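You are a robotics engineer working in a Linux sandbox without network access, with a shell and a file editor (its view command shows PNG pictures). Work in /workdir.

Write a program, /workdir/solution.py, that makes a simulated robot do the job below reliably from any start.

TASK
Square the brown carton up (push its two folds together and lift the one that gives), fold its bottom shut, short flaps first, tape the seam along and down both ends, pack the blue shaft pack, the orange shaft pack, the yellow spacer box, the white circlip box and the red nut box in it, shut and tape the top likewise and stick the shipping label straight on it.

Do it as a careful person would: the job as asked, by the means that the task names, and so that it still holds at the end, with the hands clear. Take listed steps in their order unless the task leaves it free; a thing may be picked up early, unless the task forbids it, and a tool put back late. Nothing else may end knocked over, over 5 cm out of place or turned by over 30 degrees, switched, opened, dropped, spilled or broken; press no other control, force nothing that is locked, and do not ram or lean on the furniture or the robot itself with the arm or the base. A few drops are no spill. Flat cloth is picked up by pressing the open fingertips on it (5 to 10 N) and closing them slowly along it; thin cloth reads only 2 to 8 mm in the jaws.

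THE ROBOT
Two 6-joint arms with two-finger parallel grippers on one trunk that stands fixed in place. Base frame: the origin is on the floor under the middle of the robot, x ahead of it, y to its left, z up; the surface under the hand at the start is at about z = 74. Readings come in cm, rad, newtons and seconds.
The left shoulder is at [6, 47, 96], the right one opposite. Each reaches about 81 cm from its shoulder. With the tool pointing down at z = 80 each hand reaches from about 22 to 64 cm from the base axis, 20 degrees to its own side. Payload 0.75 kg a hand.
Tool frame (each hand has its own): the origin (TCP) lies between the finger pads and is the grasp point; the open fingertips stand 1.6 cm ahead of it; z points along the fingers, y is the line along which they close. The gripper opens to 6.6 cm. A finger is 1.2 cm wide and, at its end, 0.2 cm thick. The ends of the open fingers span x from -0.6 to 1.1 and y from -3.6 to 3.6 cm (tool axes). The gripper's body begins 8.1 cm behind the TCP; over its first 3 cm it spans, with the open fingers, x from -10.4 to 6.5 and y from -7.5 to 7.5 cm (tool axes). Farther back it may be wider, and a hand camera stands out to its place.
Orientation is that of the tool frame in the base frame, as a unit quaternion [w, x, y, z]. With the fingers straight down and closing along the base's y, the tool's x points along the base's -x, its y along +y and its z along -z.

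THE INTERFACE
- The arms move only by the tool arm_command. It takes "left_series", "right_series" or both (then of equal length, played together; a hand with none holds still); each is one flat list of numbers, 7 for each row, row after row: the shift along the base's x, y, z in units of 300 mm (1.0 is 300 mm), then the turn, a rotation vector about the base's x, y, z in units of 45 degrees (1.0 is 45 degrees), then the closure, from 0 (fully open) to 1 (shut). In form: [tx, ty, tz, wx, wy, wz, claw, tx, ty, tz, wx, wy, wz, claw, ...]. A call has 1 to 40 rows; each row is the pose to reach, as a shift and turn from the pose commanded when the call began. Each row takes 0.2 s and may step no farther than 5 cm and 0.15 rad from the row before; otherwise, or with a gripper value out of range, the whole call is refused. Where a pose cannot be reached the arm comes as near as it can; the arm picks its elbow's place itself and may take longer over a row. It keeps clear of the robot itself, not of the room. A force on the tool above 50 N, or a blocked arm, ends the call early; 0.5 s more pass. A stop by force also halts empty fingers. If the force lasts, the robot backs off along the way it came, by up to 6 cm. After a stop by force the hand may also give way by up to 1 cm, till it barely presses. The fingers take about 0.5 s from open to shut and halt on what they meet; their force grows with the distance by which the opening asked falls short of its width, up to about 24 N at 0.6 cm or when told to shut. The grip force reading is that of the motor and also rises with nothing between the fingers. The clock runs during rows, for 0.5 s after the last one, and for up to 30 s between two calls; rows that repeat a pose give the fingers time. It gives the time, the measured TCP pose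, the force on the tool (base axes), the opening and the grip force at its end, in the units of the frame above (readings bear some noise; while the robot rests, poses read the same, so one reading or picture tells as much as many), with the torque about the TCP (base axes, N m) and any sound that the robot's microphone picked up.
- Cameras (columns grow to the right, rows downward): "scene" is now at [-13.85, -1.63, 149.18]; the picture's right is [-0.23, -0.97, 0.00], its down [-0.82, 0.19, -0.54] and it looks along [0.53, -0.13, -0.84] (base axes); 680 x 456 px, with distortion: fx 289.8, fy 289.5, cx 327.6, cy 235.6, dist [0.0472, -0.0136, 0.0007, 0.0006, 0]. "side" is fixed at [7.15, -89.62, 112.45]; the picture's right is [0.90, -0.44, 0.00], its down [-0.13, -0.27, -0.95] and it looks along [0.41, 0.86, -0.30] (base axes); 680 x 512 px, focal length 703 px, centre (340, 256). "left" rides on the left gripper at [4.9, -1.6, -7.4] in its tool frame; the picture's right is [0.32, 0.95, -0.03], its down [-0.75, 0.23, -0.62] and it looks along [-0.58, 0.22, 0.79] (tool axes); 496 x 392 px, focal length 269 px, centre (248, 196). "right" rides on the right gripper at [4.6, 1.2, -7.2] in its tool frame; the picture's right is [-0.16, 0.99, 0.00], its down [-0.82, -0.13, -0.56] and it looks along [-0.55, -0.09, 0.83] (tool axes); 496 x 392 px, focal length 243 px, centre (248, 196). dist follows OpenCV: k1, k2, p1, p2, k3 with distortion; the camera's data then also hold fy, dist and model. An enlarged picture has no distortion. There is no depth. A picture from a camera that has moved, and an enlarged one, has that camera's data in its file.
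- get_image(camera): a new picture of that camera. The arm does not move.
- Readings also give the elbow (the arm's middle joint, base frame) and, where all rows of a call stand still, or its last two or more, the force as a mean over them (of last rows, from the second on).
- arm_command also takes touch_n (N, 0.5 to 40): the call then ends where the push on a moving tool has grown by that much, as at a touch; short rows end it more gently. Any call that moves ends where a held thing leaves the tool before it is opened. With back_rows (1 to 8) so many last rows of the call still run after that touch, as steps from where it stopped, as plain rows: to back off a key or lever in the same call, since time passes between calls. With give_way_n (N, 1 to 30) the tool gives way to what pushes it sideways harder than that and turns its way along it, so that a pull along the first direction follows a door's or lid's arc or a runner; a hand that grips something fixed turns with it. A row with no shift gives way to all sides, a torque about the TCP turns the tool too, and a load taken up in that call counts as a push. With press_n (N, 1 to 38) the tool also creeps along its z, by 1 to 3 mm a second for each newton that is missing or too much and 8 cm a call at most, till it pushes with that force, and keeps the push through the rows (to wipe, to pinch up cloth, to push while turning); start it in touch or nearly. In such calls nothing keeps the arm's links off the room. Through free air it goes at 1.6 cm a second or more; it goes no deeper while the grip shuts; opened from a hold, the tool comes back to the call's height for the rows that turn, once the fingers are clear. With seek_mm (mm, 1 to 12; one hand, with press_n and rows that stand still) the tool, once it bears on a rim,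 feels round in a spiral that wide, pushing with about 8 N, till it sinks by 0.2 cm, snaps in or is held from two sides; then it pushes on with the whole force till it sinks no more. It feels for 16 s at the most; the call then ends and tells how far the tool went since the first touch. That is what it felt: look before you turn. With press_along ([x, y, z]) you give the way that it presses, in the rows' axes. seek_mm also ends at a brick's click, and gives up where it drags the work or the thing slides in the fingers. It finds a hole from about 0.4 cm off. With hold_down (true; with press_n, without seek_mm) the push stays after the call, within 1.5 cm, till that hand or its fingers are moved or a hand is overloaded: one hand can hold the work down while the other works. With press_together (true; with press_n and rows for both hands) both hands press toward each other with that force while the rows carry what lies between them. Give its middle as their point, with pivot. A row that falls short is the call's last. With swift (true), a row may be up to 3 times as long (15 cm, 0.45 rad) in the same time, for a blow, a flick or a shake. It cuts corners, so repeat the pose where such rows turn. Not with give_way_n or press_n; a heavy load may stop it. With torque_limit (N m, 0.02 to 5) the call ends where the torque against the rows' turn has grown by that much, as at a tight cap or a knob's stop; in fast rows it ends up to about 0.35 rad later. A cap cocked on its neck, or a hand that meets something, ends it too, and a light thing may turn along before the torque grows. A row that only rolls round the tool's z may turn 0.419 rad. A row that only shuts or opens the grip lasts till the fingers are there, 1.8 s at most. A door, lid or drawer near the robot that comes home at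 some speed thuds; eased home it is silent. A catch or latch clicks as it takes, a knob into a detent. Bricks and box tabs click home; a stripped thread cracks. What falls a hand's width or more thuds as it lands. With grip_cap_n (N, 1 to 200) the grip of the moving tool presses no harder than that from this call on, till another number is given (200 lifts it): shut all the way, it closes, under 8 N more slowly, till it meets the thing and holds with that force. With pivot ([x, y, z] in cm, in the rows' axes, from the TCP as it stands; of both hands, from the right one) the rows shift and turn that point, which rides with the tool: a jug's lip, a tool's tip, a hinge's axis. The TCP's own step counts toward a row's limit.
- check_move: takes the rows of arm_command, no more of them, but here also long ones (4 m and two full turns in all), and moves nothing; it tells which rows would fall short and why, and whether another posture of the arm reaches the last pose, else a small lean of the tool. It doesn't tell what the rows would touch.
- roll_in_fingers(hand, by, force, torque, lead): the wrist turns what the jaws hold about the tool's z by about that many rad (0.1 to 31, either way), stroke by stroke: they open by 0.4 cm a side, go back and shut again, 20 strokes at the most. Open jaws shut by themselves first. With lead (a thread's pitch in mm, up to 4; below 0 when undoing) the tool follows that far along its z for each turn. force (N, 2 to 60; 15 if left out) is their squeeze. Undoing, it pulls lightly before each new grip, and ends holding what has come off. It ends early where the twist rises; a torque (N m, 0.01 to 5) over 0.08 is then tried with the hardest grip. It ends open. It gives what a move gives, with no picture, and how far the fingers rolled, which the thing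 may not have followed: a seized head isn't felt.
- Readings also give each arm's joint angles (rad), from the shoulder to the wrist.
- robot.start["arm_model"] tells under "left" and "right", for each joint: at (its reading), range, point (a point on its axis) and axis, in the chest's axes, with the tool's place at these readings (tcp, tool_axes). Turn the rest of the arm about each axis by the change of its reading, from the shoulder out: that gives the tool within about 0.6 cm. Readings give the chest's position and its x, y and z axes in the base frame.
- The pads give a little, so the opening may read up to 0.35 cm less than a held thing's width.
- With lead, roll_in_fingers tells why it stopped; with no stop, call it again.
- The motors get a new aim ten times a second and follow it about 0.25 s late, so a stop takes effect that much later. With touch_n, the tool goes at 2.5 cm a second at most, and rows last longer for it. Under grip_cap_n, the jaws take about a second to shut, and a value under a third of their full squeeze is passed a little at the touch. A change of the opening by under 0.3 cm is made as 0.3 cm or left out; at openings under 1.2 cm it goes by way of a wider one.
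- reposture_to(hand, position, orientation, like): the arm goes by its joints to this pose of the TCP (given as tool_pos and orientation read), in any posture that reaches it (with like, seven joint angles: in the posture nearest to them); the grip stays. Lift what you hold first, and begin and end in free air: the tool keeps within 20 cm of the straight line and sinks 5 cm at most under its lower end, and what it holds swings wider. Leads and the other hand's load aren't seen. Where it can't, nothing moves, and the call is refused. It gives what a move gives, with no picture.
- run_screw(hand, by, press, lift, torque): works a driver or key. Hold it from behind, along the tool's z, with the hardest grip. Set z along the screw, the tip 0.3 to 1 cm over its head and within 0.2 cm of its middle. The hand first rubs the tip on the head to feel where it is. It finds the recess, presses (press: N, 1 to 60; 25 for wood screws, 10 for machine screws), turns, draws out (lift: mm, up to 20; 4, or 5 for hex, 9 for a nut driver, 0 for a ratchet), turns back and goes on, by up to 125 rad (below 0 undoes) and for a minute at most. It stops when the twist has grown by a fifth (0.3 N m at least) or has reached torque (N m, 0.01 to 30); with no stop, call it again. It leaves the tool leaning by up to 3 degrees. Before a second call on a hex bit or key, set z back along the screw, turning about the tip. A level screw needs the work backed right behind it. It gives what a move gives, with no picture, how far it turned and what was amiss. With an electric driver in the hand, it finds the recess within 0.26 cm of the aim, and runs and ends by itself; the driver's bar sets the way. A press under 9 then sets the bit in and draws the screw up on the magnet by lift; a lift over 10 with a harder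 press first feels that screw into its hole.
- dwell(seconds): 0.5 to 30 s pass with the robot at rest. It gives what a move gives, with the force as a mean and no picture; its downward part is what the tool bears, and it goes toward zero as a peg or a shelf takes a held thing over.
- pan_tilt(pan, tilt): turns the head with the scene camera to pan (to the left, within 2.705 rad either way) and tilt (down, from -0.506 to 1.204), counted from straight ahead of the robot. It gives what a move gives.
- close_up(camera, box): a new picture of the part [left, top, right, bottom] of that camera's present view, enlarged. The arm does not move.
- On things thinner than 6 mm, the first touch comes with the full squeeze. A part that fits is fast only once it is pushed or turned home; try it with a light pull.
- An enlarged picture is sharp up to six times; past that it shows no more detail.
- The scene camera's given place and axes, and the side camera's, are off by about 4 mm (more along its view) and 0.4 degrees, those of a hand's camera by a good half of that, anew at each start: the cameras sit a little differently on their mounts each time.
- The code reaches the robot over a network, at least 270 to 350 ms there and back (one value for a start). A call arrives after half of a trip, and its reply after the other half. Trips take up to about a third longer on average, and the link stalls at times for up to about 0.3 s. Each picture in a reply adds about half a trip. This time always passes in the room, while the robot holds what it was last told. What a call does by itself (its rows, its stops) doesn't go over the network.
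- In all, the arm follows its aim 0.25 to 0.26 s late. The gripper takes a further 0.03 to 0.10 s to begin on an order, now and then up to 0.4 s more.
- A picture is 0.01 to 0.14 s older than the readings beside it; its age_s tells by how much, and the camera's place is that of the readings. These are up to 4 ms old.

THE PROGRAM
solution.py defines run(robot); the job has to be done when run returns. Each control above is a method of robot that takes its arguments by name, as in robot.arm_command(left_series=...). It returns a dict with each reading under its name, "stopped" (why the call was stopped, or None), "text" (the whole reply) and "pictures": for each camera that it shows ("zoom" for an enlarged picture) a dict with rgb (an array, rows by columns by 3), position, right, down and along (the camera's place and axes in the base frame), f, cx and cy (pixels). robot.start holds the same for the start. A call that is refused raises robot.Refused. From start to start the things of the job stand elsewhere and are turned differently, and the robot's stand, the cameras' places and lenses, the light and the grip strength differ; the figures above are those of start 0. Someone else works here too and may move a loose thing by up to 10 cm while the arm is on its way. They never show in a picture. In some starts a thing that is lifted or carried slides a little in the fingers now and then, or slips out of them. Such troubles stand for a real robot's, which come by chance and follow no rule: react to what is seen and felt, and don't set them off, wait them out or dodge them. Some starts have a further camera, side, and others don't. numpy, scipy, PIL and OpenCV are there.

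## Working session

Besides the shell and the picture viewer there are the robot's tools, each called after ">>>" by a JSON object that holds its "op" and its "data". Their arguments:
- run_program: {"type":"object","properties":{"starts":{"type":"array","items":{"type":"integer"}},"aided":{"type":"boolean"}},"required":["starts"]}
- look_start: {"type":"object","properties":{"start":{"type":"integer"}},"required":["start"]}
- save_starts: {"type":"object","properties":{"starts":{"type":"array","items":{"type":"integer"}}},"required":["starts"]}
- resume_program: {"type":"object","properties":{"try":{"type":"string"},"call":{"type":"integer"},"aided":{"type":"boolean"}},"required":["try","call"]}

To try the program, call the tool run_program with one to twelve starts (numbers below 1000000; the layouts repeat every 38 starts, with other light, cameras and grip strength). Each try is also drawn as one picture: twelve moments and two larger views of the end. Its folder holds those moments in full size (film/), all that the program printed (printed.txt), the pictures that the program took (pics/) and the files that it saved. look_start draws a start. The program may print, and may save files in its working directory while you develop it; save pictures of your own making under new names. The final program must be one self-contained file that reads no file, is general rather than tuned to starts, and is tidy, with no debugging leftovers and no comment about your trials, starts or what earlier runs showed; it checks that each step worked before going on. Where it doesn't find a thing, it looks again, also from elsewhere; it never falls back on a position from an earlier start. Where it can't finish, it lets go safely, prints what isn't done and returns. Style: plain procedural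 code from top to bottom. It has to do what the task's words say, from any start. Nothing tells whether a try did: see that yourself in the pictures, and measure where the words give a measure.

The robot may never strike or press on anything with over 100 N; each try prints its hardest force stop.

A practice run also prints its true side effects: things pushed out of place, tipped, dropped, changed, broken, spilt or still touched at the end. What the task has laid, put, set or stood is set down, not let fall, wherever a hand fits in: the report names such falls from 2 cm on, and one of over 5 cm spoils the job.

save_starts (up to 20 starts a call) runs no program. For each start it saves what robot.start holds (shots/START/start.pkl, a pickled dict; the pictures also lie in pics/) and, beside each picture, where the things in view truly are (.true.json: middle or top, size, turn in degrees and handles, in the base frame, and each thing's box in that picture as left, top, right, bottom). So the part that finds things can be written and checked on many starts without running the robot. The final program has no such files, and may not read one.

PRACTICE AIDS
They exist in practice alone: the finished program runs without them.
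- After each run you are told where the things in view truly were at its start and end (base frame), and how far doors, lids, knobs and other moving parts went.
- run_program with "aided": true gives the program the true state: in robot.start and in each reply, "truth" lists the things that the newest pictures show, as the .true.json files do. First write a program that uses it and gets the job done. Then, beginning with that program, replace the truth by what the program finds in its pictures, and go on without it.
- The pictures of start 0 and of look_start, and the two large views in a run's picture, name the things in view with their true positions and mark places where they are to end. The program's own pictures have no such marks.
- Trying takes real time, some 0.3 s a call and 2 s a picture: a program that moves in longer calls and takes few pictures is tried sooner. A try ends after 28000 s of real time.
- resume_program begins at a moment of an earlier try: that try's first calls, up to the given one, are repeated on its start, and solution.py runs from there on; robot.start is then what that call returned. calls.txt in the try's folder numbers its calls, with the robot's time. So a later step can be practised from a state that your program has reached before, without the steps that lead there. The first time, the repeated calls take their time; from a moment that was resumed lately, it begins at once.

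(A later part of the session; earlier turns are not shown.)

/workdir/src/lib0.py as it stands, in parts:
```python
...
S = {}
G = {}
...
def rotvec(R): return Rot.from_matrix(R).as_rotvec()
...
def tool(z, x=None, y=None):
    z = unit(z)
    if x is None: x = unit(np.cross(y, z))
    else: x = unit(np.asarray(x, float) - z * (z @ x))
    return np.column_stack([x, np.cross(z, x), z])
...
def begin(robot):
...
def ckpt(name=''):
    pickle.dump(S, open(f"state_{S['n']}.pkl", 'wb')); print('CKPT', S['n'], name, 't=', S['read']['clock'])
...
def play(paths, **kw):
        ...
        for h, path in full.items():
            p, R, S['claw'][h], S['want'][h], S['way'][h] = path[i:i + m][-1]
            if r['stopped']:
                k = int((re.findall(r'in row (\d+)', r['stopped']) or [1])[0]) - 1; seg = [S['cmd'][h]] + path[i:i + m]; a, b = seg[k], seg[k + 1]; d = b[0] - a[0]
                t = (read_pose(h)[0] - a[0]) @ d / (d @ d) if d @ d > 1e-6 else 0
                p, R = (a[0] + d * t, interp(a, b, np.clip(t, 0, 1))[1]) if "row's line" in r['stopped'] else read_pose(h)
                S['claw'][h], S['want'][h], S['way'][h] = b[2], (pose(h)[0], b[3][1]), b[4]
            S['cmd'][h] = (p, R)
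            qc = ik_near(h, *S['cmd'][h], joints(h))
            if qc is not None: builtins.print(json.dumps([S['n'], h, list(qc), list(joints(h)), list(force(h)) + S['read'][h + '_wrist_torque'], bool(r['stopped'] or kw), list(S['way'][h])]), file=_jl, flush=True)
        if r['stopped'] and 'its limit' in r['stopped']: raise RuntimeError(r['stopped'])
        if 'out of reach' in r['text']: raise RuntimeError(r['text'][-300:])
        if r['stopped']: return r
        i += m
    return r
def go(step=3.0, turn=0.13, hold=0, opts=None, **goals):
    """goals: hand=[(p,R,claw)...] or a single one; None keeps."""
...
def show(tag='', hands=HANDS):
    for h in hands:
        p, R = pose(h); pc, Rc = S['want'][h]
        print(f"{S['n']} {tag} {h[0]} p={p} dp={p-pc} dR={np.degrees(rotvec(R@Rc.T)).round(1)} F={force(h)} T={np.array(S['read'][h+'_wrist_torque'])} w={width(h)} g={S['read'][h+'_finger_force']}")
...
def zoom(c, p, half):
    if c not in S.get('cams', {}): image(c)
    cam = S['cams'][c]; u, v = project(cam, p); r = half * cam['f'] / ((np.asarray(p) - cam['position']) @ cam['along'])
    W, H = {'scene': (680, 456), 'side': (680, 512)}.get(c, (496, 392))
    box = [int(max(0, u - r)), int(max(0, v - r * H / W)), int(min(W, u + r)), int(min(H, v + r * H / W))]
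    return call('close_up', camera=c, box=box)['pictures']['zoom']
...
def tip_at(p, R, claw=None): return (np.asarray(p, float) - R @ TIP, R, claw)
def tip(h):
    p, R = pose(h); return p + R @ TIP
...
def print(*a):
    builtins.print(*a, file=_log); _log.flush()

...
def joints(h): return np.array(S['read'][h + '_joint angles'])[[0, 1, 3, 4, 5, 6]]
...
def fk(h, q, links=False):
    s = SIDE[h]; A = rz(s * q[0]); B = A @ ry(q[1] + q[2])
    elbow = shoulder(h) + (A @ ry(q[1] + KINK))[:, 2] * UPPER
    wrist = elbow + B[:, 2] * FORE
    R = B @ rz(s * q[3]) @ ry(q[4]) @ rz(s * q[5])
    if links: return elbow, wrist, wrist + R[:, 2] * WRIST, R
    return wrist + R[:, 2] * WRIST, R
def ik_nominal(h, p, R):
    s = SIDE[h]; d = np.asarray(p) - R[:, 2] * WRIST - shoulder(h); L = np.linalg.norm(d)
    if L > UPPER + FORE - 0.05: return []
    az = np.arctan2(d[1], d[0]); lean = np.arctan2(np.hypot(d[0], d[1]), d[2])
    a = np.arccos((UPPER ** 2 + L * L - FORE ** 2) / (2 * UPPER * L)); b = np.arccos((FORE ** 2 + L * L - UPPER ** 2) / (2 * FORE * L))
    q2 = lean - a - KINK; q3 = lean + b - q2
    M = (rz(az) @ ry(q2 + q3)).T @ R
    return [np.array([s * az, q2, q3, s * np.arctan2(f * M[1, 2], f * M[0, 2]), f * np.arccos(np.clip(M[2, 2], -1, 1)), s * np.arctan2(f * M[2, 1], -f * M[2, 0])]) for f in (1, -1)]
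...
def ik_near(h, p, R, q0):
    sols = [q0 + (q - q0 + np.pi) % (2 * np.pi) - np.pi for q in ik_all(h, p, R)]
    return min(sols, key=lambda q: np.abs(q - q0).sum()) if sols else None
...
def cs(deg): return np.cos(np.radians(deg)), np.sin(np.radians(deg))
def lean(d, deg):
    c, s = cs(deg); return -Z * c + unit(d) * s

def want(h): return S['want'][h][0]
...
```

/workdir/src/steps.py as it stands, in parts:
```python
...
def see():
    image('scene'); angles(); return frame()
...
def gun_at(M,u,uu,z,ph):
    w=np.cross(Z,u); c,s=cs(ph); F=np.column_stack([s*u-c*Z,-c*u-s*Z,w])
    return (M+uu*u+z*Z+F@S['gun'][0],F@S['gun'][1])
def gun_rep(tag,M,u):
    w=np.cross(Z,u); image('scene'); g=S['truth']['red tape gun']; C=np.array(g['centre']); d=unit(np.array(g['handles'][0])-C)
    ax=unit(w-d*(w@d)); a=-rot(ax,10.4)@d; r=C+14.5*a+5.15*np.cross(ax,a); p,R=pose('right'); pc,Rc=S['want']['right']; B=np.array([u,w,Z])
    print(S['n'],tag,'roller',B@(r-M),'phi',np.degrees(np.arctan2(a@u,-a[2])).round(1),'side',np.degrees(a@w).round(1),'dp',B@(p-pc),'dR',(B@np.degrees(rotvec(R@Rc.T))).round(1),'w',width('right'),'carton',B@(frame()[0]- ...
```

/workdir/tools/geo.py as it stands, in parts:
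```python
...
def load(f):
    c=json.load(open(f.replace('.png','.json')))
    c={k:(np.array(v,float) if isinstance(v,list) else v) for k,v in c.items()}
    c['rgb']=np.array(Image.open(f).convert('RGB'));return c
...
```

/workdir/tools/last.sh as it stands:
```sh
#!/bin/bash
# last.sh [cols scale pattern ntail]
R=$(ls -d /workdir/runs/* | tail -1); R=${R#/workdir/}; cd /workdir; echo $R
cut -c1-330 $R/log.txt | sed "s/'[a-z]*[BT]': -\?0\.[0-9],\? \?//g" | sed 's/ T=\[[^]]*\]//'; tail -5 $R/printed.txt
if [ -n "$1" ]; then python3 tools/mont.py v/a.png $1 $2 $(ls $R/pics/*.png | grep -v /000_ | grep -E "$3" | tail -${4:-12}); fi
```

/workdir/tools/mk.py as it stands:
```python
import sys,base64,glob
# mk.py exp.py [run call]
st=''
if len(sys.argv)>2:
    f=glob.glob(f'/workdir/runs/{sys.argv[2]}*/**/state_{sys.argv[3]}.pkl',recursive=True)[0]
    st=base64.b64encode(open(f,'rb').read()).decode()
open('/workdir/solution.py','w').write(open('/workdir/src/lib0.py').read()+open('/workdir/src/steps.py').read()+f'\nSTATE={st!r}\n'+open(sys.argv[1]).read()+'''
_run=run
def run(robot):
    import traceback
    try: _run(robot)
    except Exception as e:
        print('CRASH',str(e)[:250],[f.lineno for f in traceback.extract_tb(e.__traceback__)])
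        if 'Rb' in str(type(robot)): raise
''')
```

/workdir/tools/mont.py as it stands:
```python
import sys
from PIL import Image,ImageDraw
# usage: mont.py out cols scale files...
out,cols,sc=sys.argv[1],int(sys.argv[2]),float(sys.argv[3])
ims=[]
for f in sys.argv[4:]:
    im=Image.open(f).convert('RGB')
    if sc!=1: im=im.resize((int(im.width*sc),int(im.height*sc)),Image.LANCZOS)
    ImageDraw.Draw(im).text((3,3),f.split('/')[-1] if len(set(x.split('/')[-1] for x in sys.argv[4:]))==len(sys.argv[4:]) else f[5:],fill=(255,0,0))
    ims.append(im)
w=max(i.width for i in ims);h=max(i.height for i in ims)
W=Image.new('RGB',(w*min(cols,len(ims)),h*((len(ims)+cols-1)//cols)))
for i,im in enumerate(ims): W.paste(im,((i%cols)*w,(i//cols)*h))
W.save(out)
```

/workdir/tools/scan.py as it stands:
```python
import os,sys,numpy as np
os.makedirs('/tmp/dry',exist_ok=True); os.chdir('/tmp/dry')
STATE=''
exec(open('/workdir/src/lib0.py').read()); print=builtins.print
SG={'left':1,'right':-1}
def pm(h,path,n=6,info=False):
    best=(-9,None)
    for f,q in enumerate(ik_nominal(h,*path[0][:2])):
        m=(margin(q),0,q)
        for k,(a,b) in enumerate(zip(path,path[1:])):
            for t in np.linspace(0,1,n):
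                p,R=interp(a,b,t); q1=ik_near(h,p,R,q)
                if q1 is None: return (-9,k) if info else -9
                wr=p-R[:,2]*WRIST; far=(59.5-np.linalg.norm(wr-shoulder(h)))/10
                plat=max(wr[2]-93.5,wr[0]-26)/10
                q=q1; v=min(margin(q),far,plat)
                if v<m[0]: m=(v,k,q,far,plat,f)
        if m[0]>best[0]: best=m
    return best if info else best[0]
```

>>> {"op": "resume_program", "data": {"try": "043_start20", "call": 97, "aided": true}}

```text
start 20: the program ran to its end; ended at 212 s after 23 calls; force stops 0; side effects: ct carton back bottom is still touched; ct carton front bottom is still touched; ct gun is still touched; picture: runs/044_start20/film.png
truly, at the start (base frame, cm): brown carton middle [44.3, -0.7, 74.1], turned -92.0 degrees; blue shaft pack middle [64.3, -24.6, 75.1], turned -84.0 degrees; brown carton inside top [39.8, -0.5, 82.2], turned -92.0 degrees; orange shaft pack middle [63.7, 7.4, 75.1], turned -90.0 degrees; yellow spacer box middle [42.9, 37.6, 75.4], turned 138.0 degrees; white circlip box middle [30.3, 18.5, 75.4], turned 103.0 degrees; red nut box middle [43.8, 28.4, 75.4], turned 12.0 degrees; shipping label middle [54.1, 31.2, 81.2], turned -89.0 degrees; brown carton left bottom flap middle [35.8, 5.2, 74.7], turned to 0.0 degrees (shut 90.0, open 0.0); label feeder middle [56.7, 31.2, 77.4], turned -89.0 degrees; brown carton left wall middle [44.5, 4.8, 74.7], turned to 2.0 degrees (shut 90.0, open 0.0); brown carton front bottom flap middle [35.2, -0.3, 74.1], turned to 0.0 degrees (shut 90.0, open 0.0); brown carton back bottom flap middle [34.6, -16.3, 75.0], turned to 0.0 degrees (shut 90.0, open 0.0); brown carton left top flap middle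 [53.2, 4.5, 74.7], turned to 0.0 degrees (shut 90.0, open 0.0); brown carton back wall middle [43.7, -16.6, 75.0], turned to 178.0 degrees (shut 90.0, open 0.0); brown carton front top flap middle [53.4, -1.0, 74.1], turned to 0.0 degrees (shut 90.0, open 0.0)
truly, at the end (base frame, cm): brown carton middle [29.8, -22.5, 87.0], turned -50.0 degrees; blue shaft pack middle [64.3, -24.6, 75.1], turned -84.0 degrees; brown carton inside top [35.9, -17.2, 91.6], turned -50.0 degrees; orange shaft pack middle [63.7, 7.4, 75.1], turned -90.0 degrees; yellow spacer box middle [42.9, 37.6, 75.4], turned 138.0 degrees; white circlip box middle [29.9, 20.1, 75.4], turned 108.0 degrees; red nut box middle [43.8, 28.4, 75.4], turned 12.0 degrees; shipping label middle [54.1, 31.2, 81.2], turned -89.0 degrees; brown carton left bottom flap middle [29.7, -9.9, 91.6], turned to 90.0 degrees (shut 90.0, open 0.0); red tape gun middle [53.0, -36.0, 101.5], turned 125.0 degrees; brown carton back bottom flap middle [39.0, -14.6, 92.3], turned to 90.3 degrees (shut 90.0, open 0.0); brown carton front bottom flap middle [32.7, -19.9, 92.2], turned to 90.0 degrees (shut 90.0, open 0.0); brown carton left wall middle [27.2, -6.8, 86.8], turned to 89.8 degrees (shut 90.0, open 0.0); brown carton back wall middle [42.3, -12.0, 87.4], turned to 90.2 degrees (shut 90.0, open 0.0); brown carton right bottom flap middle [42.1, -24.6, 92.1], turned to 90.0 degrees (shut 90.0, open 0.0); brown carton left top flap middle [27.5, -6.8, 78.1], turned to 0.0 degrees (shut 90.0, open 0.0)
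truly, parts that move: brown carton left bottom flap turns from 90 (shut) to 0 (open) degrees: 0 at the start, -0.4 to 113.9 on the way, 90 at the end; brown carton left wall turns from 90 (shut) to 0 (open) degrees: 2 at the start, 2 to 92.3 on the way, 89.8 at the end; brown carton front bottom flap turns from 90 (shut) to 0 (open) degrees: 0 at the start, 0 to 90 on the way, 90 at the end; brown carton back bottom flap turns from 90 (shut) to 0 (open) degrees: 0 at the start, 0 to 90.3 on the way, 90.3 at the end; brown carton left top flap turns from 90 (shut) to 0 (open) degrees: 0 at the start, 0 to 0 on the way, 0 at the end; brown carton back wall turns from 90 (shut) to 0 (open) degrees: 178 at the start, 87.7 to 178 on the way, 90.2 at the end; brown carton front top flap turns from 90 (shut) to 0 (open) degrees: 0 at the start, 0 to 0.2 on the way, 0.2 at the end; brown carton right bottom flap turns from 90 (shut) to 0 (open) degrees: -0.2 at the start, -0.5 to 115.3 on the way, 90 at the end
```

```bash
cd /workdir && tools/last.sh 3 0.8 'right|zoom|side' 3; cat tools/lay.py | head -20; ls shots/0 shots/0/pics
```

```text
runs/044_start20
swing right [-0.1   0.34  1.48  0.77  2.11 -0.96] [-0.02  0.07  2.27  0.16  0.23 -0.2 ]
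swing right [-0.02  0.07  2.27  0.16  0.23 -0.2 ] [-0.02  0.45  2.3  -0.17 -0.2   0.12]
100  r p=[ 46.67 -46.96  76.06] dp=[ 0.23 -0.05  0.08] dR=[-0.  -0.2  0. ] F=[-8.3  0.8  5.6] w=2.2 g=29.9
swing right [-0.02  0.45  2.3  -0.17 -0.2   0.12] [-0.02  0.07  2.26  0.17  0.23 -0.21]
104  carton [30.7, -23.0, 87.0] -49.0 90  {'backB': 89.7, 'backwall': 89.7, 'frontB': 90.0, 'leftB': 89.7, 'leftwall': 90.3, 'rightB': 89.7}
swing right [-0.02 -0.16  2.03  0.06  0.69 -0.09] [-0.15  0.18  1.56  1.05  1.07  2.09]
108 free roller [17.49  0.76 -0.28] phi -24.9 side 2.8 dp [ 0.21 -0.16 -0.79] dR [-1.  -0.1  0.1] w 2.18 carton [0. 0. 0.]
CKPT 109  t= 198.4
111 in roller [15.09  0.71 -0.56] phi -24.4 side 2.4 dp [ 0.04 -0.05 -1.04] dR [-1.2  0.1  0.3] w 2.18 carton [0. 0. 0.]
113 in roller [14.79  0.61 -0.64] phi -23.5 side 2.5 dp [ 0.3  -0.21 -0.94] dR [-1.  -0.8  0.2] w 2.18 carton [-0.14 -0.01  0.  ]
115 in roller [14.3   0.68 -0.71] phi -23.1 side 2.9 dp [ 0.49 -0.25 -0.96] dR [-1.  -1.3  0.2] w 2.18 carton [-0.64 -0.21 -0.1 ]
117 up roller [14.14  0.62  1.3 ] phi -23.1 side 2.1 dp [ 0.38 -0.1  -1.  ] dR [-0.9 -1.4  0.8] w 2.18 carton [-0.71 -0.29 -0.2 ]
119 up roller [14.05  0.71  3.28] phi -23.6 side 2.5 dp [ 0.36 -0.11 -0.97] dR [-0.9 -1.1  0.6] w 2.18 carton [-0.77 -0.36 -0.2 ]
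CKPT 120  t= 210.2
import glob,json,numpy as np,cv2
def truth(s):
    T={}
    for f in glob.glob(f'/workdir/shots/{s}/pics/*.true.json'):
        for t in json.load(open(f))['things']: T[t['name']]=t
    if 'brown carton' not in T:
        for n,sg,d in (('front bottom',1,5.1),('front top',-1,5.1),('back bottom',1,5.1),('back top',-1,5.1)):
            t=T.get(f'brown carton {n} flap')
            if t:
                a=np.array(t['axis']); a=a*np.sign(-a[1]); w=np.array([-a[1],a[0],0]); c=np.array(t['pivot'])+sg*d*w-(16*a if 'back' in n else 0)
                T['brown carton']=dict(centre=list(c),yaw=np.degrees(np.arctan2(a[1],a[0]))); break
    return T
def rect(c,a,b,yaw):
    u=np.array([np.cos(np.radians(yaw)),np.sin(np.radians(yaw))]); w=np.array([-u[1],u[0]])
    return np.array([np.array(c[:2])+i*a/2*u+j*b/2*w for i,j in((1,1),(1,-1),(-1,-1),(-1,1))])
if __name__=='__main__':
    ims=[];k=2
    for s in range(38):
        T=truth(s); im=np.full((75*k,130*k,3),255,np.uint8)
        P=lambda p:np.int32(np.c_[(55-p[:,1])*k,(85-p[:,0])*k])
shots/0:
pics
start.pkl

shots/0/pics:
000_left.json
000_left.png
000_left.true.json
000_right.json
000_right.png
000_right.true.json
000_scene.json
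000_scene.png
000_scene.true.json
000_side.json
000_side.png
000_side.true.json
```

View /workdir/v/a.png

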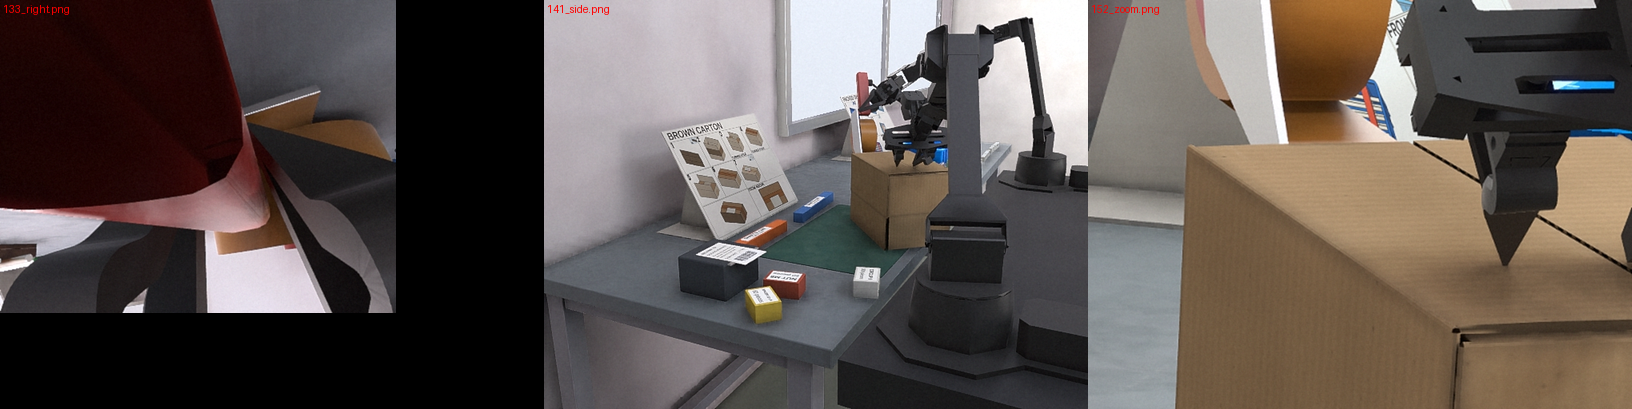

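```bash
cd /workdir && cat > exp/e36.py <<'E'
def run(robot):
    begin(robot); M,u=S['M'],S['u']; w=np.cross(Z,u); G["dryframe"]=(M,u,w)
    def gun(*a): return gun_at(M-0.6*w+0.8*Z,u,*a)
    l0=want('left')
    go(right=gun(15,0.5,-25),step=1)
    for k,uu in enumerate((13.6,13,12.4,11.8)):
        go(right=gun(uu,0.5,-25),left=(l0+(0.7+0.3*k)*u-0.5*Z,),step=0.5)
        r=go(right=gun(uu,3.5,-25),step=0.5); gun_rep('up',M,u); show()
        if 'rip' in r['text']: break
    go(right=[gun(uu,4.5,-25)]+[gun(13.9+(uu-13.9)*cs(t)[0],4.5+1.0*cs(t)[1],-25+t/6) for t in (30,60,90)],left=(l0,),step=0.5); gun_rep('corner',M,u)
    go(right=gun(9,5.5,-10),step=0.5); gun_rep('top',M,u)
    go(right=gun(2,5.5,-10),step=1); gun_rep('top',M,u); ckpt()
    zoom('side',M+10*u+5*Z,12)
E
python3 tools/mk.py exp/e36.py 044 109 && python3 tools/dry.py 20 2>&1 | tail -1; python3 - <<'E'
import json,glob,numpy as np
for s in range(38):
    T={t['name']:t for f in glob.glob(f'/workdir/shots/{s}/pics/*.true.json') for t in json.load(open(f))['things']}
    g=[t for n,t in T.items() if 'gun' in n]
    if g: g=g[0]; print(s,g['centre'][:2],g['yaw'],round(np.degrees(np.arctan2(g['centre'][1]+47,g['centre'][0]-6))),end=' | ')
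E
```

```text
dry ok
```

>>> {"op": "resume_program", "data": {"try": "044_start20", "call": 109, "aided": true}}

```text
start 20: the program ran to its end; ended at 232 s after 20 calls; force stops 0; side effects: ct carton is still touched; ct carton back bottom is still touched; ct carton front bottom is still touched; ct gun is still touched; picture: runs/045_start20/film.png
truly, at the start (base frame, cm): brown carton middle [44.3, -0.7, 74.1], turned -92.0 degrees; blue shaft pack middle [64.3, -24.6, 75.1], turned -84.0 degrees; brown carton inside top [39.8, -0.5, 82.2], turned -92.0 degrees; orange shaft pack middle [63.7, 7.4, 75.1], turned -90.0 degrees; yellow spacer box middle [42.9, 37.6, 75.4], turned 138.0 degrees; white circlip box middle [30.3, 18.5, 75.4], turned 103.0 degrees; red nut box middle [43.8, 28.4, 75.4], turned 12.0 degrees; shipping label middle [54.1, 31.2, 81.2], turned -89.0 degrees; brown carton left bottom flap middle [35.8, 5.2, 74.7], turned to 0.0 degrees (shut 90.0, open 0.0); label feeder middle [56.7, 31.2, 77.4], turned -89.0 degrees; brown carton left wall middle [44.5, 4.8, 74.7], turned to 2.0 degrees (shut 90.0, open 0.0); brown carton front bottom flap middle [35.2, -0.3, 74.1], turned to 0.0 degrees (shut 90.0, open 0.0); brown carton back bottom flap middle [34.6, -16.3, 75.0], turned to 0.0 degrees (shut 90.0, open 0.0); brown carton left top flap middle [53.2, 4.5, 74.7], turned to 0.0 degrees (shut 90.0, open 0.0); brown carton back wall middle [43.7, -16.6, 75.0], turned to 178.0 degrees (shut 90.0, open 0.0); brown carton front top flap middle [53.4, -1.0, 74.1], turned to 0.0 degrees (shut 90.0, open 0.0)
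truly, at the end (base frame, cm): brown carton middle [26.3, -17.3, 87.0], turned -49.0 degrees; blue shaft pack middle [64.3, -24.6, 75.1], turned -84.0 degrees; brown carton inside top [32.4, -11.9, 91.5], turned -49.0 degrees; orange shaft pack middle [63.7, 7.4, 75.1], turned -90.0 degrees; yellow spacer box middle [42.9, 37.6, 75.4], turned 138.0 degrees; white circlip box middle [29.9, 20.1, 75.4], turned 108.0 degrees; red nut box middle [43.8, 28.4, 75.4], turned 12.0 degrees; shipping label middle [54.1, 31.2, 81.2], turned -89.0 degrees; brown carton back bottom flap middle [35.6, -9.2, 92.2], turned to 89.0 degrees (shut 90.0, open 0.0); brown carton front bottom flap middle [29.3, -14.6, 92.1], turned to 89.6 degrees (shut 90.0, open 0.0); red tape gun middle [43.9, -26.6, 107.4], turned 15.0 degrees; brown carton left bottom flap middle [26.2, -4.6, 91.7], turned to 89.7 degrees (shut 90.0, open 0.0); brown carton back wall middle [38.6, -6.6, 87.0], turned to 90.0 degrees (shut 90.0, open 0.0); brown carton right bottom flap middle [38.7, -19.2, 91.7], turned to 89.7 degrees (shut 90.0, open 0.0); brown carton left wall middle [23.5, -1.5, 87.0], turned to 90.0 degrees (shut 90.0, open 0.0); brown carton right wall middle [41.4, -22.3, 87.0], turned to 90.0 degrees (shut 90.0, open 0.0)
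truly, parts that move: brown carton left bottom flap turns from 90 (shut) to 0 (open) degrees: 0 at the start, 0 to 89.9 on the way, 89.7 at the end; brown carton left wall turns from 90 (shut) to 0 (open) degrees: 2 at the start, 2 to 90.3 on the way, 90 at the end; brown carton front bottom flap turns from 90 (shut) to 0 (open) degrees: 0 at the start, 0 to 90.2 on the way, 89.6 at the end; brown carton back bottom flap turns from 90 (shut) to 0 (open) degrees: 0 at the start, 0 to 90.2 on the way, 89 at the end; brown carton left top flap turns from 90 (shut) to 0 (open) degrees: 0 at the start, 0 to 0 on the way, 0 at the end; brown carton back wall turns from 90 (shut) to 0 (open) degrees: 178 at the start, 89.7 to 178 on the way, 90 at the end; brown carton front top flap turns from 90 (shut) to 0 (open) degrees: 0 at the start, 0 to 0 on the way, 0 at the end; brown carton right bottom flap turns from 90 (shut) to 0 (open) degrees: 89.7 at the start, 89.7 to 89.9 on the way, 89.7 at the end
```

```bash
cd /workdir && tools/last.sh 2 1 'zoom|scene' 2
```

```text
runs/045_start20
113 up roller [14.34  0.12  2.99] phi -23.1 side 2.9 dp [ 0.37 -0.26 -0.98] dR [-0.9 -1.2  0.4] w 2.18 carton [-0.5   0.04 -0.1 ]
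113  l p=[ 33.2  -11.63  94.1 ] dp=[-0.04 -0.7   2.17] dR=[-2.4 -1.3 -0.7] F=[-4.7  8.4 10.5] w=4.0 g=0.1
113  r p=[ 52.75 -36.49 105.55] dp=[ 0.04 -0.45 -0.98] dR=[-1.5 -0.1  0.4] F=[  1.7  -2.8 -10.9] w=2.18 g=29.9
  ! 114 ['heard: rip']
116 up roller [13.78  0.08  2.99] phi -23.1 side 2.9 dp [ 0.47 -0.23 -0.98] dR [-0.9 -1.5  0.1] w 2.18 carton [-1.    0.07  0.  ]
116  l p=[ 33.6  -11.64  94.13] dp=[ 0.16 -0.49  2.19] dR=[-2.6 -1.3 -0.5] F=[-3.9  7.9 10.8] w=4.0 g=0.1
116  r p=[ 52.44 -36.1  105.55] dp=[ 0.13 -0.51 -0.98] dR=[-1.7 -0.3  0.1] F=[  1.8  -2.  -10.4] w=2.18 g=29.6
119 up roller [13.06 -0.    3.06] phi -23.5 side 2.5 dp [ 0.47 -0.19 -0.94] dR [-0.8 -1.1  0.2] w 2.18 carton [-1.78  0.09  0.  ]
119  l p=[ 33.9  -11.85  94.  ] dp=[ 0.26 -0.47  2.07] dR=[-2.  -1.1 -0.1] F=[-2.2  4.6 12. ] w=4.0 g=0.1
119  r p=[ 52.08 -35.62 105.59] dp=[ 0.16 -0.48 -0.94] dR=[-1.4 -0.1  0.2] F=[  1.5  -1.3 -10.4] w=2.18 g=29.8
122 up roller [12.7   0.05  3.03] phi -22.8 side 2.5 dp [ 0.43 -0.19 -0.94] dR [-1.2 -1.4  0.6] w 2.18 carton [-2.28  0.12  0.  ]
122  l p=[ 34.08 -12.07  94.08] dp=[ 0.25 -0.46  2.15] dR=[-2.3 -1.1 -0.1] F=[-3.9  9.  10.1] w=4.0 g=0.0
122  r p=[ 51.66 -35.14 105.59] dp=[ 0.14 -0.45 -0.94] dR=[-1.8 -0.   0.6] F=[  2.   -1.9 -11.1] w=2.18 g=30.1
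124 corner roller [13.72  0.12  5.44] phi -10.1 side 2.1 dp [ 0.1   0.01 -0.96] dR [-1.3  0.6 -0.1] w 2.18 carton [-2.28  0.12  0.  ]
126 top roller [ 9.75 -0.02  5.52] phi -8.4 side 2.3 dp [ 0.46 -0.11 -0.67] dR [-1.  -1.3  0.2] w 2.18 carton [-4.55  0.25  0.  ]
  ! 127 ['heard: rip']
128 top roller [6.75 0.59 5.78] phi 1.8 side 4.6 dp [ 1.31 -0.22  0.54] dR [ 1.2 -4.6  0.5] w 2.38 carton [-7.2   0.56  0.  ]
CKPT 128  t= 230.9
```

View /workdir/v/a.png

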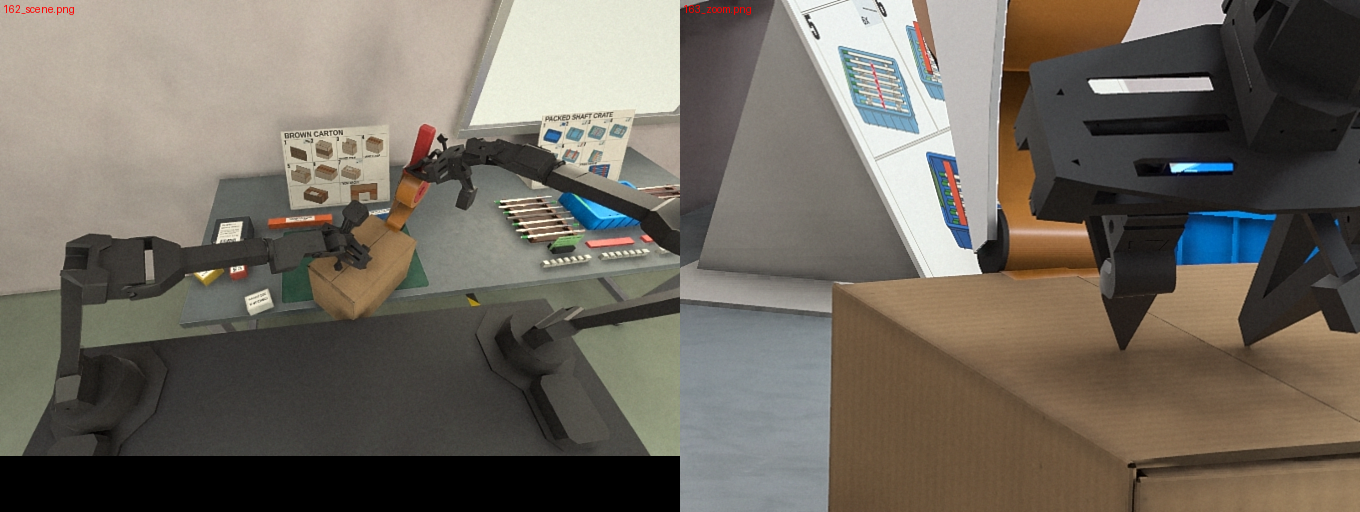

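```bash
cd /workdir && cat > tools/tq.py <<'E'
import sys
args=sys.argv[1:]
exec(open('/workdir/tools/scan.py').read())
import glob
def jac(h,q):
    p,R=fk(h,q); J=np.zeros((6,6))
    for k in range(6):
        p1,R1=fk(h,q+1e-5*np.eye(6)[k]); J[:3,k]=(p1-p)/1e-5/100; J[3:,k]=rotvec(R1@R.T)/1e-5
    return J
if __name__=='__main__':
  for a in args:
    for l in open(glob.glob(f'/workdir/runs/{a}*/joints.txt')[0]):
        n,h,qc,q,W,st,way=json.loads(l); q=np.array(q); e=(np.array(qc)-q)*1000
        print(n,h[0],'e',e.round(0),'tau',(-jac(h,q).T@W).round(2),'way',np.array(way).round(0))
E
python3 tools/tq.py 044 045 | tail -22; python3 - <<'E'
import sys
sys.argv=['']
__name__='x'
exec(open('/workdir/tools/tq.py').read())
E_,T_=[],[]
for f in glob.glob('/workdir/runs/04*/joints.txt')+glob.glob('/workdir/runs/03*/joints.txt'):
    for l in open(f):
        n,h,qc,q,W,st,way=json.loads(l); q=np.array(q)
        if not st: E_.append(np.array(qc)-q); T_.append(-jac(h,q).T@W)
E_,T_=np.array(E_),np.array(T_)
for k in range(6):
    c=np.polyfit(E_[:,k],T_[:,k],1); print(k,c,np.std(T_[:,k]-np.polyval(c,E_[:,k])).round(3),np.std(T_[:,k]).round(3))
E
```

```text
110 r e [  2. -52.  -0.  25.  -4.   2.] tau [ 2.35 -2.68  1.52 -0.1   2.24  0.09] way [ 1. -1.  1.  1. -1. -1.]
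112 r e [  7. -48.  -1.  28.  -0.  13.] tau [ 2.58 -2.74  1.76  0.09  2.52  0.29] way [ 1. -1.  1.  1. -1. -1.]
114 r e [ 10. -49.   1.  31.   2.  20.] tau [ 3.19 -2.26  2.27  0.18  2.71  0.48] way [ 1. -1.  1.  1. -1. -1.]
116 r e [  7. -54. -13.  20.   6.  35.] tau [ 0.65 -4.35 -2.83  1.58  1.04  0.38] way [ 1. -1. -1. -1.  1.  1.]
118 r e [  8. -52. -15.  18.   4.  33.] tau [ 1.38 -4.96 -3.58  1.88  0.99  0.28] way [ 1. -1. -1. -1.  1.  1.]
110 r e [  2. -50.  -3.  22.  -4.  13.] tau [ 2.22 -3.09  1.07  0.12  2.15  0.11] way [ 1. -1.  1.  1. -1.  1.]
111 r e [ 11. -45.  -1.  29.   2.  23.] tau [ 3.96 -2.76  1.8   0.46  2.96  0.45] way [ 1. -1.  1.  1. -1.  0.]
111 l e [-28.   3.  22.  87. -12. -23.] tau [0.52 6.51 2.09 0.43 0.08 0.14] way [-1.  1. -1.  1. -0. -1.]
112 r e [ 10. -46. -23.  16.   9.  35.] tau [ 1.77 -4.68 -3.13  1.86  1.22  0.34] way [ 1. -1. -1. -1.  1.  1.]
114 r e [12. -8.  2. 30. -1. 20.] tau [2.1  0.23 1.18 0.27 0.95 0.35] way [ 1.  1.  1.  1. -1. -1.]
114 l e [-25.   5.  16.  85.  -2. -22.] tau [0.36 7.25 2.88 0.41 0.43 0.1 ] way [-1.  1. -1.  1.  1. -1.]
115 r e [  9. -46. -22.  19.  15.  33.] tau [ 1.42 -4.42 -2.95  1.7   1.14  0.34] way [ 1. -1. -1. -1.  1.  1.]
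117 r e [12. -3. -1. 32.  4. 22.] tau [2.06 0.19 1.37 0.32 1.12 0.44] way [ 1.  1.  1.  1. -1. -1.]
117 l e [-25.   3.  20.  87.  -3. -24.] tau [-0.26  6.44  2.06  0.24  0.17  0.07] way [-1.  1. -1.  1.  1. -1.]
118 r e [ 10. -49. -19.  15.   9.  32.] tau [ 1.09 -4.42 -3.1   1.65  1.02  0.28] way [ 1. -1. -1. -1.  1.  1.]
120 r e [ 8. -7. -4. 23.  5. 25.] tau [1.97 0.49 1.64 0.12 1.03 0.38] way [ 1.  1.  1.  1. -1. -1.]
120 l e [-25.   1.  26.  84. -13. -24.] tau [0.32 6.83 2.42 0.35 0.2  0.08] way [-1.  1. -1.  1.  1. -1.]
121 r e [  9. -49. -13.  27.   4.  27.] tau [ 1.4  -4.75 -3.25  1.81  1.15  0.32] way [ 1. -1. -1. -1.  1.  1.]
123 r e [  3. -47.   0.  16.  -9.  -1.] tau [ 1.4  -2.4   0.99 -0.13  1.42 -0.1 ] way [ 1. -1.  1. -1. -1.  1.]
123 l e [-21. -38.  36.  62. -27.  -3.] tau [-0.13  5.09  6.    0.45  2.35 -0.01] way [ 1. -1.  1. -1. -1.  1.]
125 r e [  9. -41.   3.  24.  -6.  22.] tau [ 2.45 -1.84  1.71  0.27  1.9   0.17] way [ 1. -1.  1. -1. -1.  1.]
127 r e [ 29. -21.   9.  18.   2.  83.] tau [4.82 0.81 4.26 1.29 3.29 0.92] way [ 1. -1.  1. -1. -1.  1.]
0 [68.53  1.08] 1.443 1.831
1 [66.55  1.9 ] 2.76 3.344
2 [91.79 -0.07] 2.586 3.22
3 [ 0.39 -0.2 ] 0.776 0.777
4 [1.27 0.14] 1.69 1.691
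5 [0.88 0.06] 0.247 0.256
```

```bash
cd /workdir && python3 - <<'E'
s=open('src/lib0.py').read()
s=s.replace("qc = ik_near(h, *S['cmd'][h], joints(h))","qc = min(ik_nominal(h, *S['cmd'][h]) or [joints(h)], key=lambda q: np.abs(q - joints(h)).sum())")
open('src/lib0.py','w').write(s)
E
cat > exp/e37.py <<'E'
def run(robot):
    begin(robot); M,u=S['M'],S['u']; w=np.cross(Z,u); G["dryframe"]=(M,u,w)
    def gun(*a): return gun_at(M-0.6*w+0.9*Z,u,*a)
    go(right=[gun(17.5,8,-20),gun(13,8,-10),gun(13,5.6,-10)],step=1); gun_rep('on',M,u)
    go(right=gun(1,5.6,-10),step=1); gun_rep('top',M,u)
    go(right=[gun(1,9,-10),gun(17.5,9,-20),gun(17.5,2,-25)],step=1.5); ckpt()
    def test(tag):
        nonlocal M,u,w
        M,u,w=see(); l0=tip('left'); show(tag,['left'])
        for uu in (13.8,12.6):
            go(right=gun(uu,2,-25),step=0.5); gun_rep(tag,M,u); print('   left moved',(tip('left')-l0)@u)
        go(right=gun(17.5,2,-25),step=1)
    go(left=(want('left')-1.8*Z,),step=0.5); test('H1')
    go(left=(want('left')+7*Z,),step=1); M,u,w=see()
    R=tool(lean(u,45),y=w)
    go(left=[tip_at(M-7*u+8*Z,R,1),tip_at(M-7*u+2.3*Z,R,1)],step=1); test('H2')
    go(left=(want('left')+10*Z,),step=1); M,u,w=see()
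    R=tool(lean(u,50),x=w); p=M-12*u+5.3*Z-3.3*R[:,1]*np.sign(R[2,1])
    go(left=[tip_at(p+7*Z-2*u,R,0),tip_at(p+1*Z,R,0)]); go(left=tip_at(p-2.5*Z,R,0),step=0.6); zoom('side',M-10*u+5*Z,12); test('H3')
    go(left=(want('left')-3*u,),step=0.5); print('drag',(see()[0]-M)@u)
E
python3 tools/mk.py exp/e37.py 044 109 && python3 tools/dry.py 20 2>&1 | tail -1
```

```text
dry ok
```

>>> {"op": "resume_program", "data": {"try": "044_start20", "call": 109, "aided": true}}

```text
start 20: the program ran to its end; ended at 260 s after 34 calls; force stops 0; side effects: ct carton left bottom is still touched; ct gun is still touched; ct carton back bottom is still touched; ct carton front bottom is still touched; picture: runs/046_start20/film.png
truly, at the start (base frame, cm): brown carton middle [44.3, -0.7, 74.1], turned -92.0 degrees; blue shaft pack middle [64.3, -24.6, 75.1], turned -84.0 degrees; brown carton inside top [39.8, -0.5, 82.2], turned -92.0 degrees; orange shaft pack middle [63.7, 7.4, 75.1], turned -90.0 degrees; yellow spacer box middle [42.9, 37.6, 75.4], turned 138.0 degrees; white circlip box middle [30.3, 18.5, 75.4], turned 103.0 degrees; red nut box middle [43.8, 28.4, 75.4], turned 12.0 degrees; shipping label middle [54.1, 31.2, 81.2], turned -89.0 degrees; brown carton left bottom flap middle [35.8, 5.2, 74.7], turned to 0.0 degrees (shut 90.0, open 0.0); label feeder middle [56.7, 31.2, 77.4], turned -89.0 degrees; brown carton left wall middle [44.5, 4.8, 74.7], turned to 2.0 degrees (shut 90.0, open 0.0); brown carton front bottom flap middle [35.2, -0.3, 74.1], turned to 0.0 degrees (shut 90.0, open 0.0); brown carton back bottom flap middle [34.6, -16.3, 75.0], turned to 0.0 degrees (shut 90.0, open 0.0); brown carton left top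 flap middle [53.2, 4.5, 74.7], turned to 0.0 degrees (shut 90.0, open 0.0); brown carton back wall middle [43.7, -16.6, 75.0], turned to 178.0 degrees (shut 90.0, open 0.0); brown carton front top flap middle [53.4, -1.0, 74.1], turned to 0.0 degrees (shut 90.0, open 0.0)
truly, at the end (base frame, cm): brown carton middle [28.1, -20.8, 86.9], turned -44.0 degrees; blue shaft pack middle [64.3, -24.6, 75.1], turned -84.0 degrees; brown carton inside top [33.3, -14.9, 91.9], turned -44.0 degrees; orange shaft pack middle [63.7, 7.4, 75.1], turned -90.0 degrees; yellow spacer box middle [42.9, 37.6, 75.4], turned 138.0 degrees; white circlip box middle [29.9, 20.1, 75.4], turned 108.0 degrees; red nut box middle [43.8, 28.4, 75.4], turned 12.0 degrees; shipping label middle [54.1, 31.2, 81.2], turned -89.0 degrees; brown carton left wall middle [23.9, -5.4, 86.5], turned to 89.9 degrees (shut 90.0, open 0.0); brown carton left bottom flap middle [26.3, -8.2, 91.6], turned to 87.2 degrees (shut 90.0, open 0.0); red tape gun middle [56.0, -36.7, 99.6], turned 132.0 degrees; brown carton left top flap middle [24.7, -5.5, 77.7], turned to -0.0 degrees (shut 90.0, open 0.0); brown carton front bottom flap middle [29.5, -18.5, 94.8], turned to 50.0 degrees (shut 90.0, open 0.0); brown carton back bottom flap middle [36.4, -11.2, 95.4], turned to 50.5 degrees (shut 90.0, open 0.0); brown carton back wall middle [39.3, -9.0, 87.9], turned to 90.1 degrees (shut 90.0, open 0.0); brown carton front top flap middle [28.9, -20.9, 77.9], turned to -0.1 degrees (shut 90.0, open 0.0)
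truly, parts that move: brown carton left bottom flap turns from 90 (shut) to 0 (open) degrees: 0 at the start, 0 to 94.5 on the way, 87.2 at the end; brown carton left wall turns from 90 (shut) to 0 (open) degrees: 2 at the start, 2 to 90.2 on the way, 89.9 at the end; brown carton front bottom flap turns from 90 (shut) to 0 (open) degrees: 0 at the start, 0 to 90.3 on the way, 50 at the end; brown carton back bottom flap turns from 90 (shut) to 0 (open) degrees: 0 at the start, 0 to 90.3 on the way, 50.5 at the end; brown carton left top flap turns from 90 (shut) to 0 (open) degrees: 0 at the start, 0 to 0 on the way, -0 at the end; brown carton back wall turns from 90 (shut) to 0 (open) degrees: 178 at the start, 89.8 to 178 on the way, 90.1 at the end; brown carton front top flap turns from 90 (shut) to 0 (open) degrees: 0 at the start, -0.2 to 0 on the way, -0.1 at the end; brown carton back top flap turns from 90 (shut) to 0 (open) degrees: -0.7 at the start, -0.7 to 0.9 on the way, -0.6 at the end
```

```bash
cd /workdir && tools/last.sh 2 1 'zoom|scene' 4 | sed 's/{.*}//'
```

```text
runs/046_start20
  ! 110 ['heard: rip']
111 on roller [12.49  0.71  6.19] phi -11.1 side 3.7 dp [ 0.1   0.15 -0.54] dR [-0.4  1.5 -0.7] w 2.18 carton [-0.08  0.07  0.  ]
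  ! 112 ['heard: snap']
113 top roller [0.81 0.26 6.16] phi -10.2 side 3.0 dp [ 0.08 -0.01 -0.35] dR [-0.6  0.4 -0.5] w 2.18 carton [-0.08  0.07  0.  ]
CKPT 114  t= 214.7
116  carton [30.7, -22.9, 87.0] -49.0 90  
116 H1 l p=[ 32.89 -11.18  94.09] dp=[ 0.11 -0.79  3.46] dR=[-3.5 -1.9 -0.8] F=[ 0.7 -3.7 19.1] w=3.99 g=0.1
118 H1 roller [14.7   0.07  1.79] phi -23.1 side 2.9 dp [ 0.62 -0.26 -0.85] dR [-0.6 -1.6  0.2] w 2.18 carton [-0.07 -0.08  0.  ]
   left moved -0.023302912729131618
  ! 119 ['heard: rip']
120 H1 roller [14.26 -0.02  1.5 ] phi -21.4 side 3.0 dp [ 0.94 -0.39 -0.77] dR [-0.5 -2.4  0. ] w 2.18 carton [-0.64 -0.21 -0.1 ]
   left moved -0.006396815291552272
  ! 122 ['heard: rip']
123  carton [30.1, -22.5, 87.0] -51.0 90  
  ! 124 ['stopped in row 9 (left hand): the held thing left the tool; the commanded pose is now the measured one']
125  carton [31.4, -23.7, 87.0] -42.0 90  
125 H2 l p=[ 31.4  -11.88  93.99] dp=[0. 0. 0.] dR=[-3.  -2.  -1.3] F=[-0.7  2.1  2.3] w=0.0 g=23.0
127 H2 roller [14.05 -0.52  1.4 ] phi -23.2 side 1.5 dp [-0.06 -0.47 -1.18] dR [-1.6 -0.7  0.1] w 2.18 carton [-0.74 -0.53 -0.4 ]
   left moved -1.1996694093330857e-05
129 H2 roller [12.89 -0.28  1.4 ] phi -23.7 side 1.9 dp [ 0.16 -0.36 -1.25] dR [-1.6 -0.8  0.3] w 2.18 carton [-1.86 -0.57 -0.4 ]
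   left moved -0.010869591633309226
132  carton [30.6, -22.8, 87.0] -43.0 90  
136  carton [30.6, -23.0, 87.0] -43.0 90  
136 H3 l p=[24.73 -6.89 90.42] dp=[ 0.   -0.23  2.12] dR=[-1.   1.3 -0.9] F=[-1.9 -0.6  8.5] w=6.6 g=0.6
  ! 137 ['heard: rip']
138 H3 roller [14.76 -0.44  1.26] phi -22.4 side 2.1 dp [ 0.43 -0.54 -1.17] dR [-1.4 -2.1  0.3] w 2.18 carton [0. 0. 0.]
   left moved -0.13969860099514494
  ! 139 ['heard: rip']
140 H3 roller [14.12 -0.21  0.96] phi -20.7 side 2.9 dp [ 0.55 -0.58 -1.15] dR [-1.3 -2.8  0.4] w 2.2 carton [-0.71 -0.12 -0.2 ]
   left moved -0.16379016335396482
143  carton [28.1, -20.8, 86.9] -44.0 87  
drag -3.179660948063362
```

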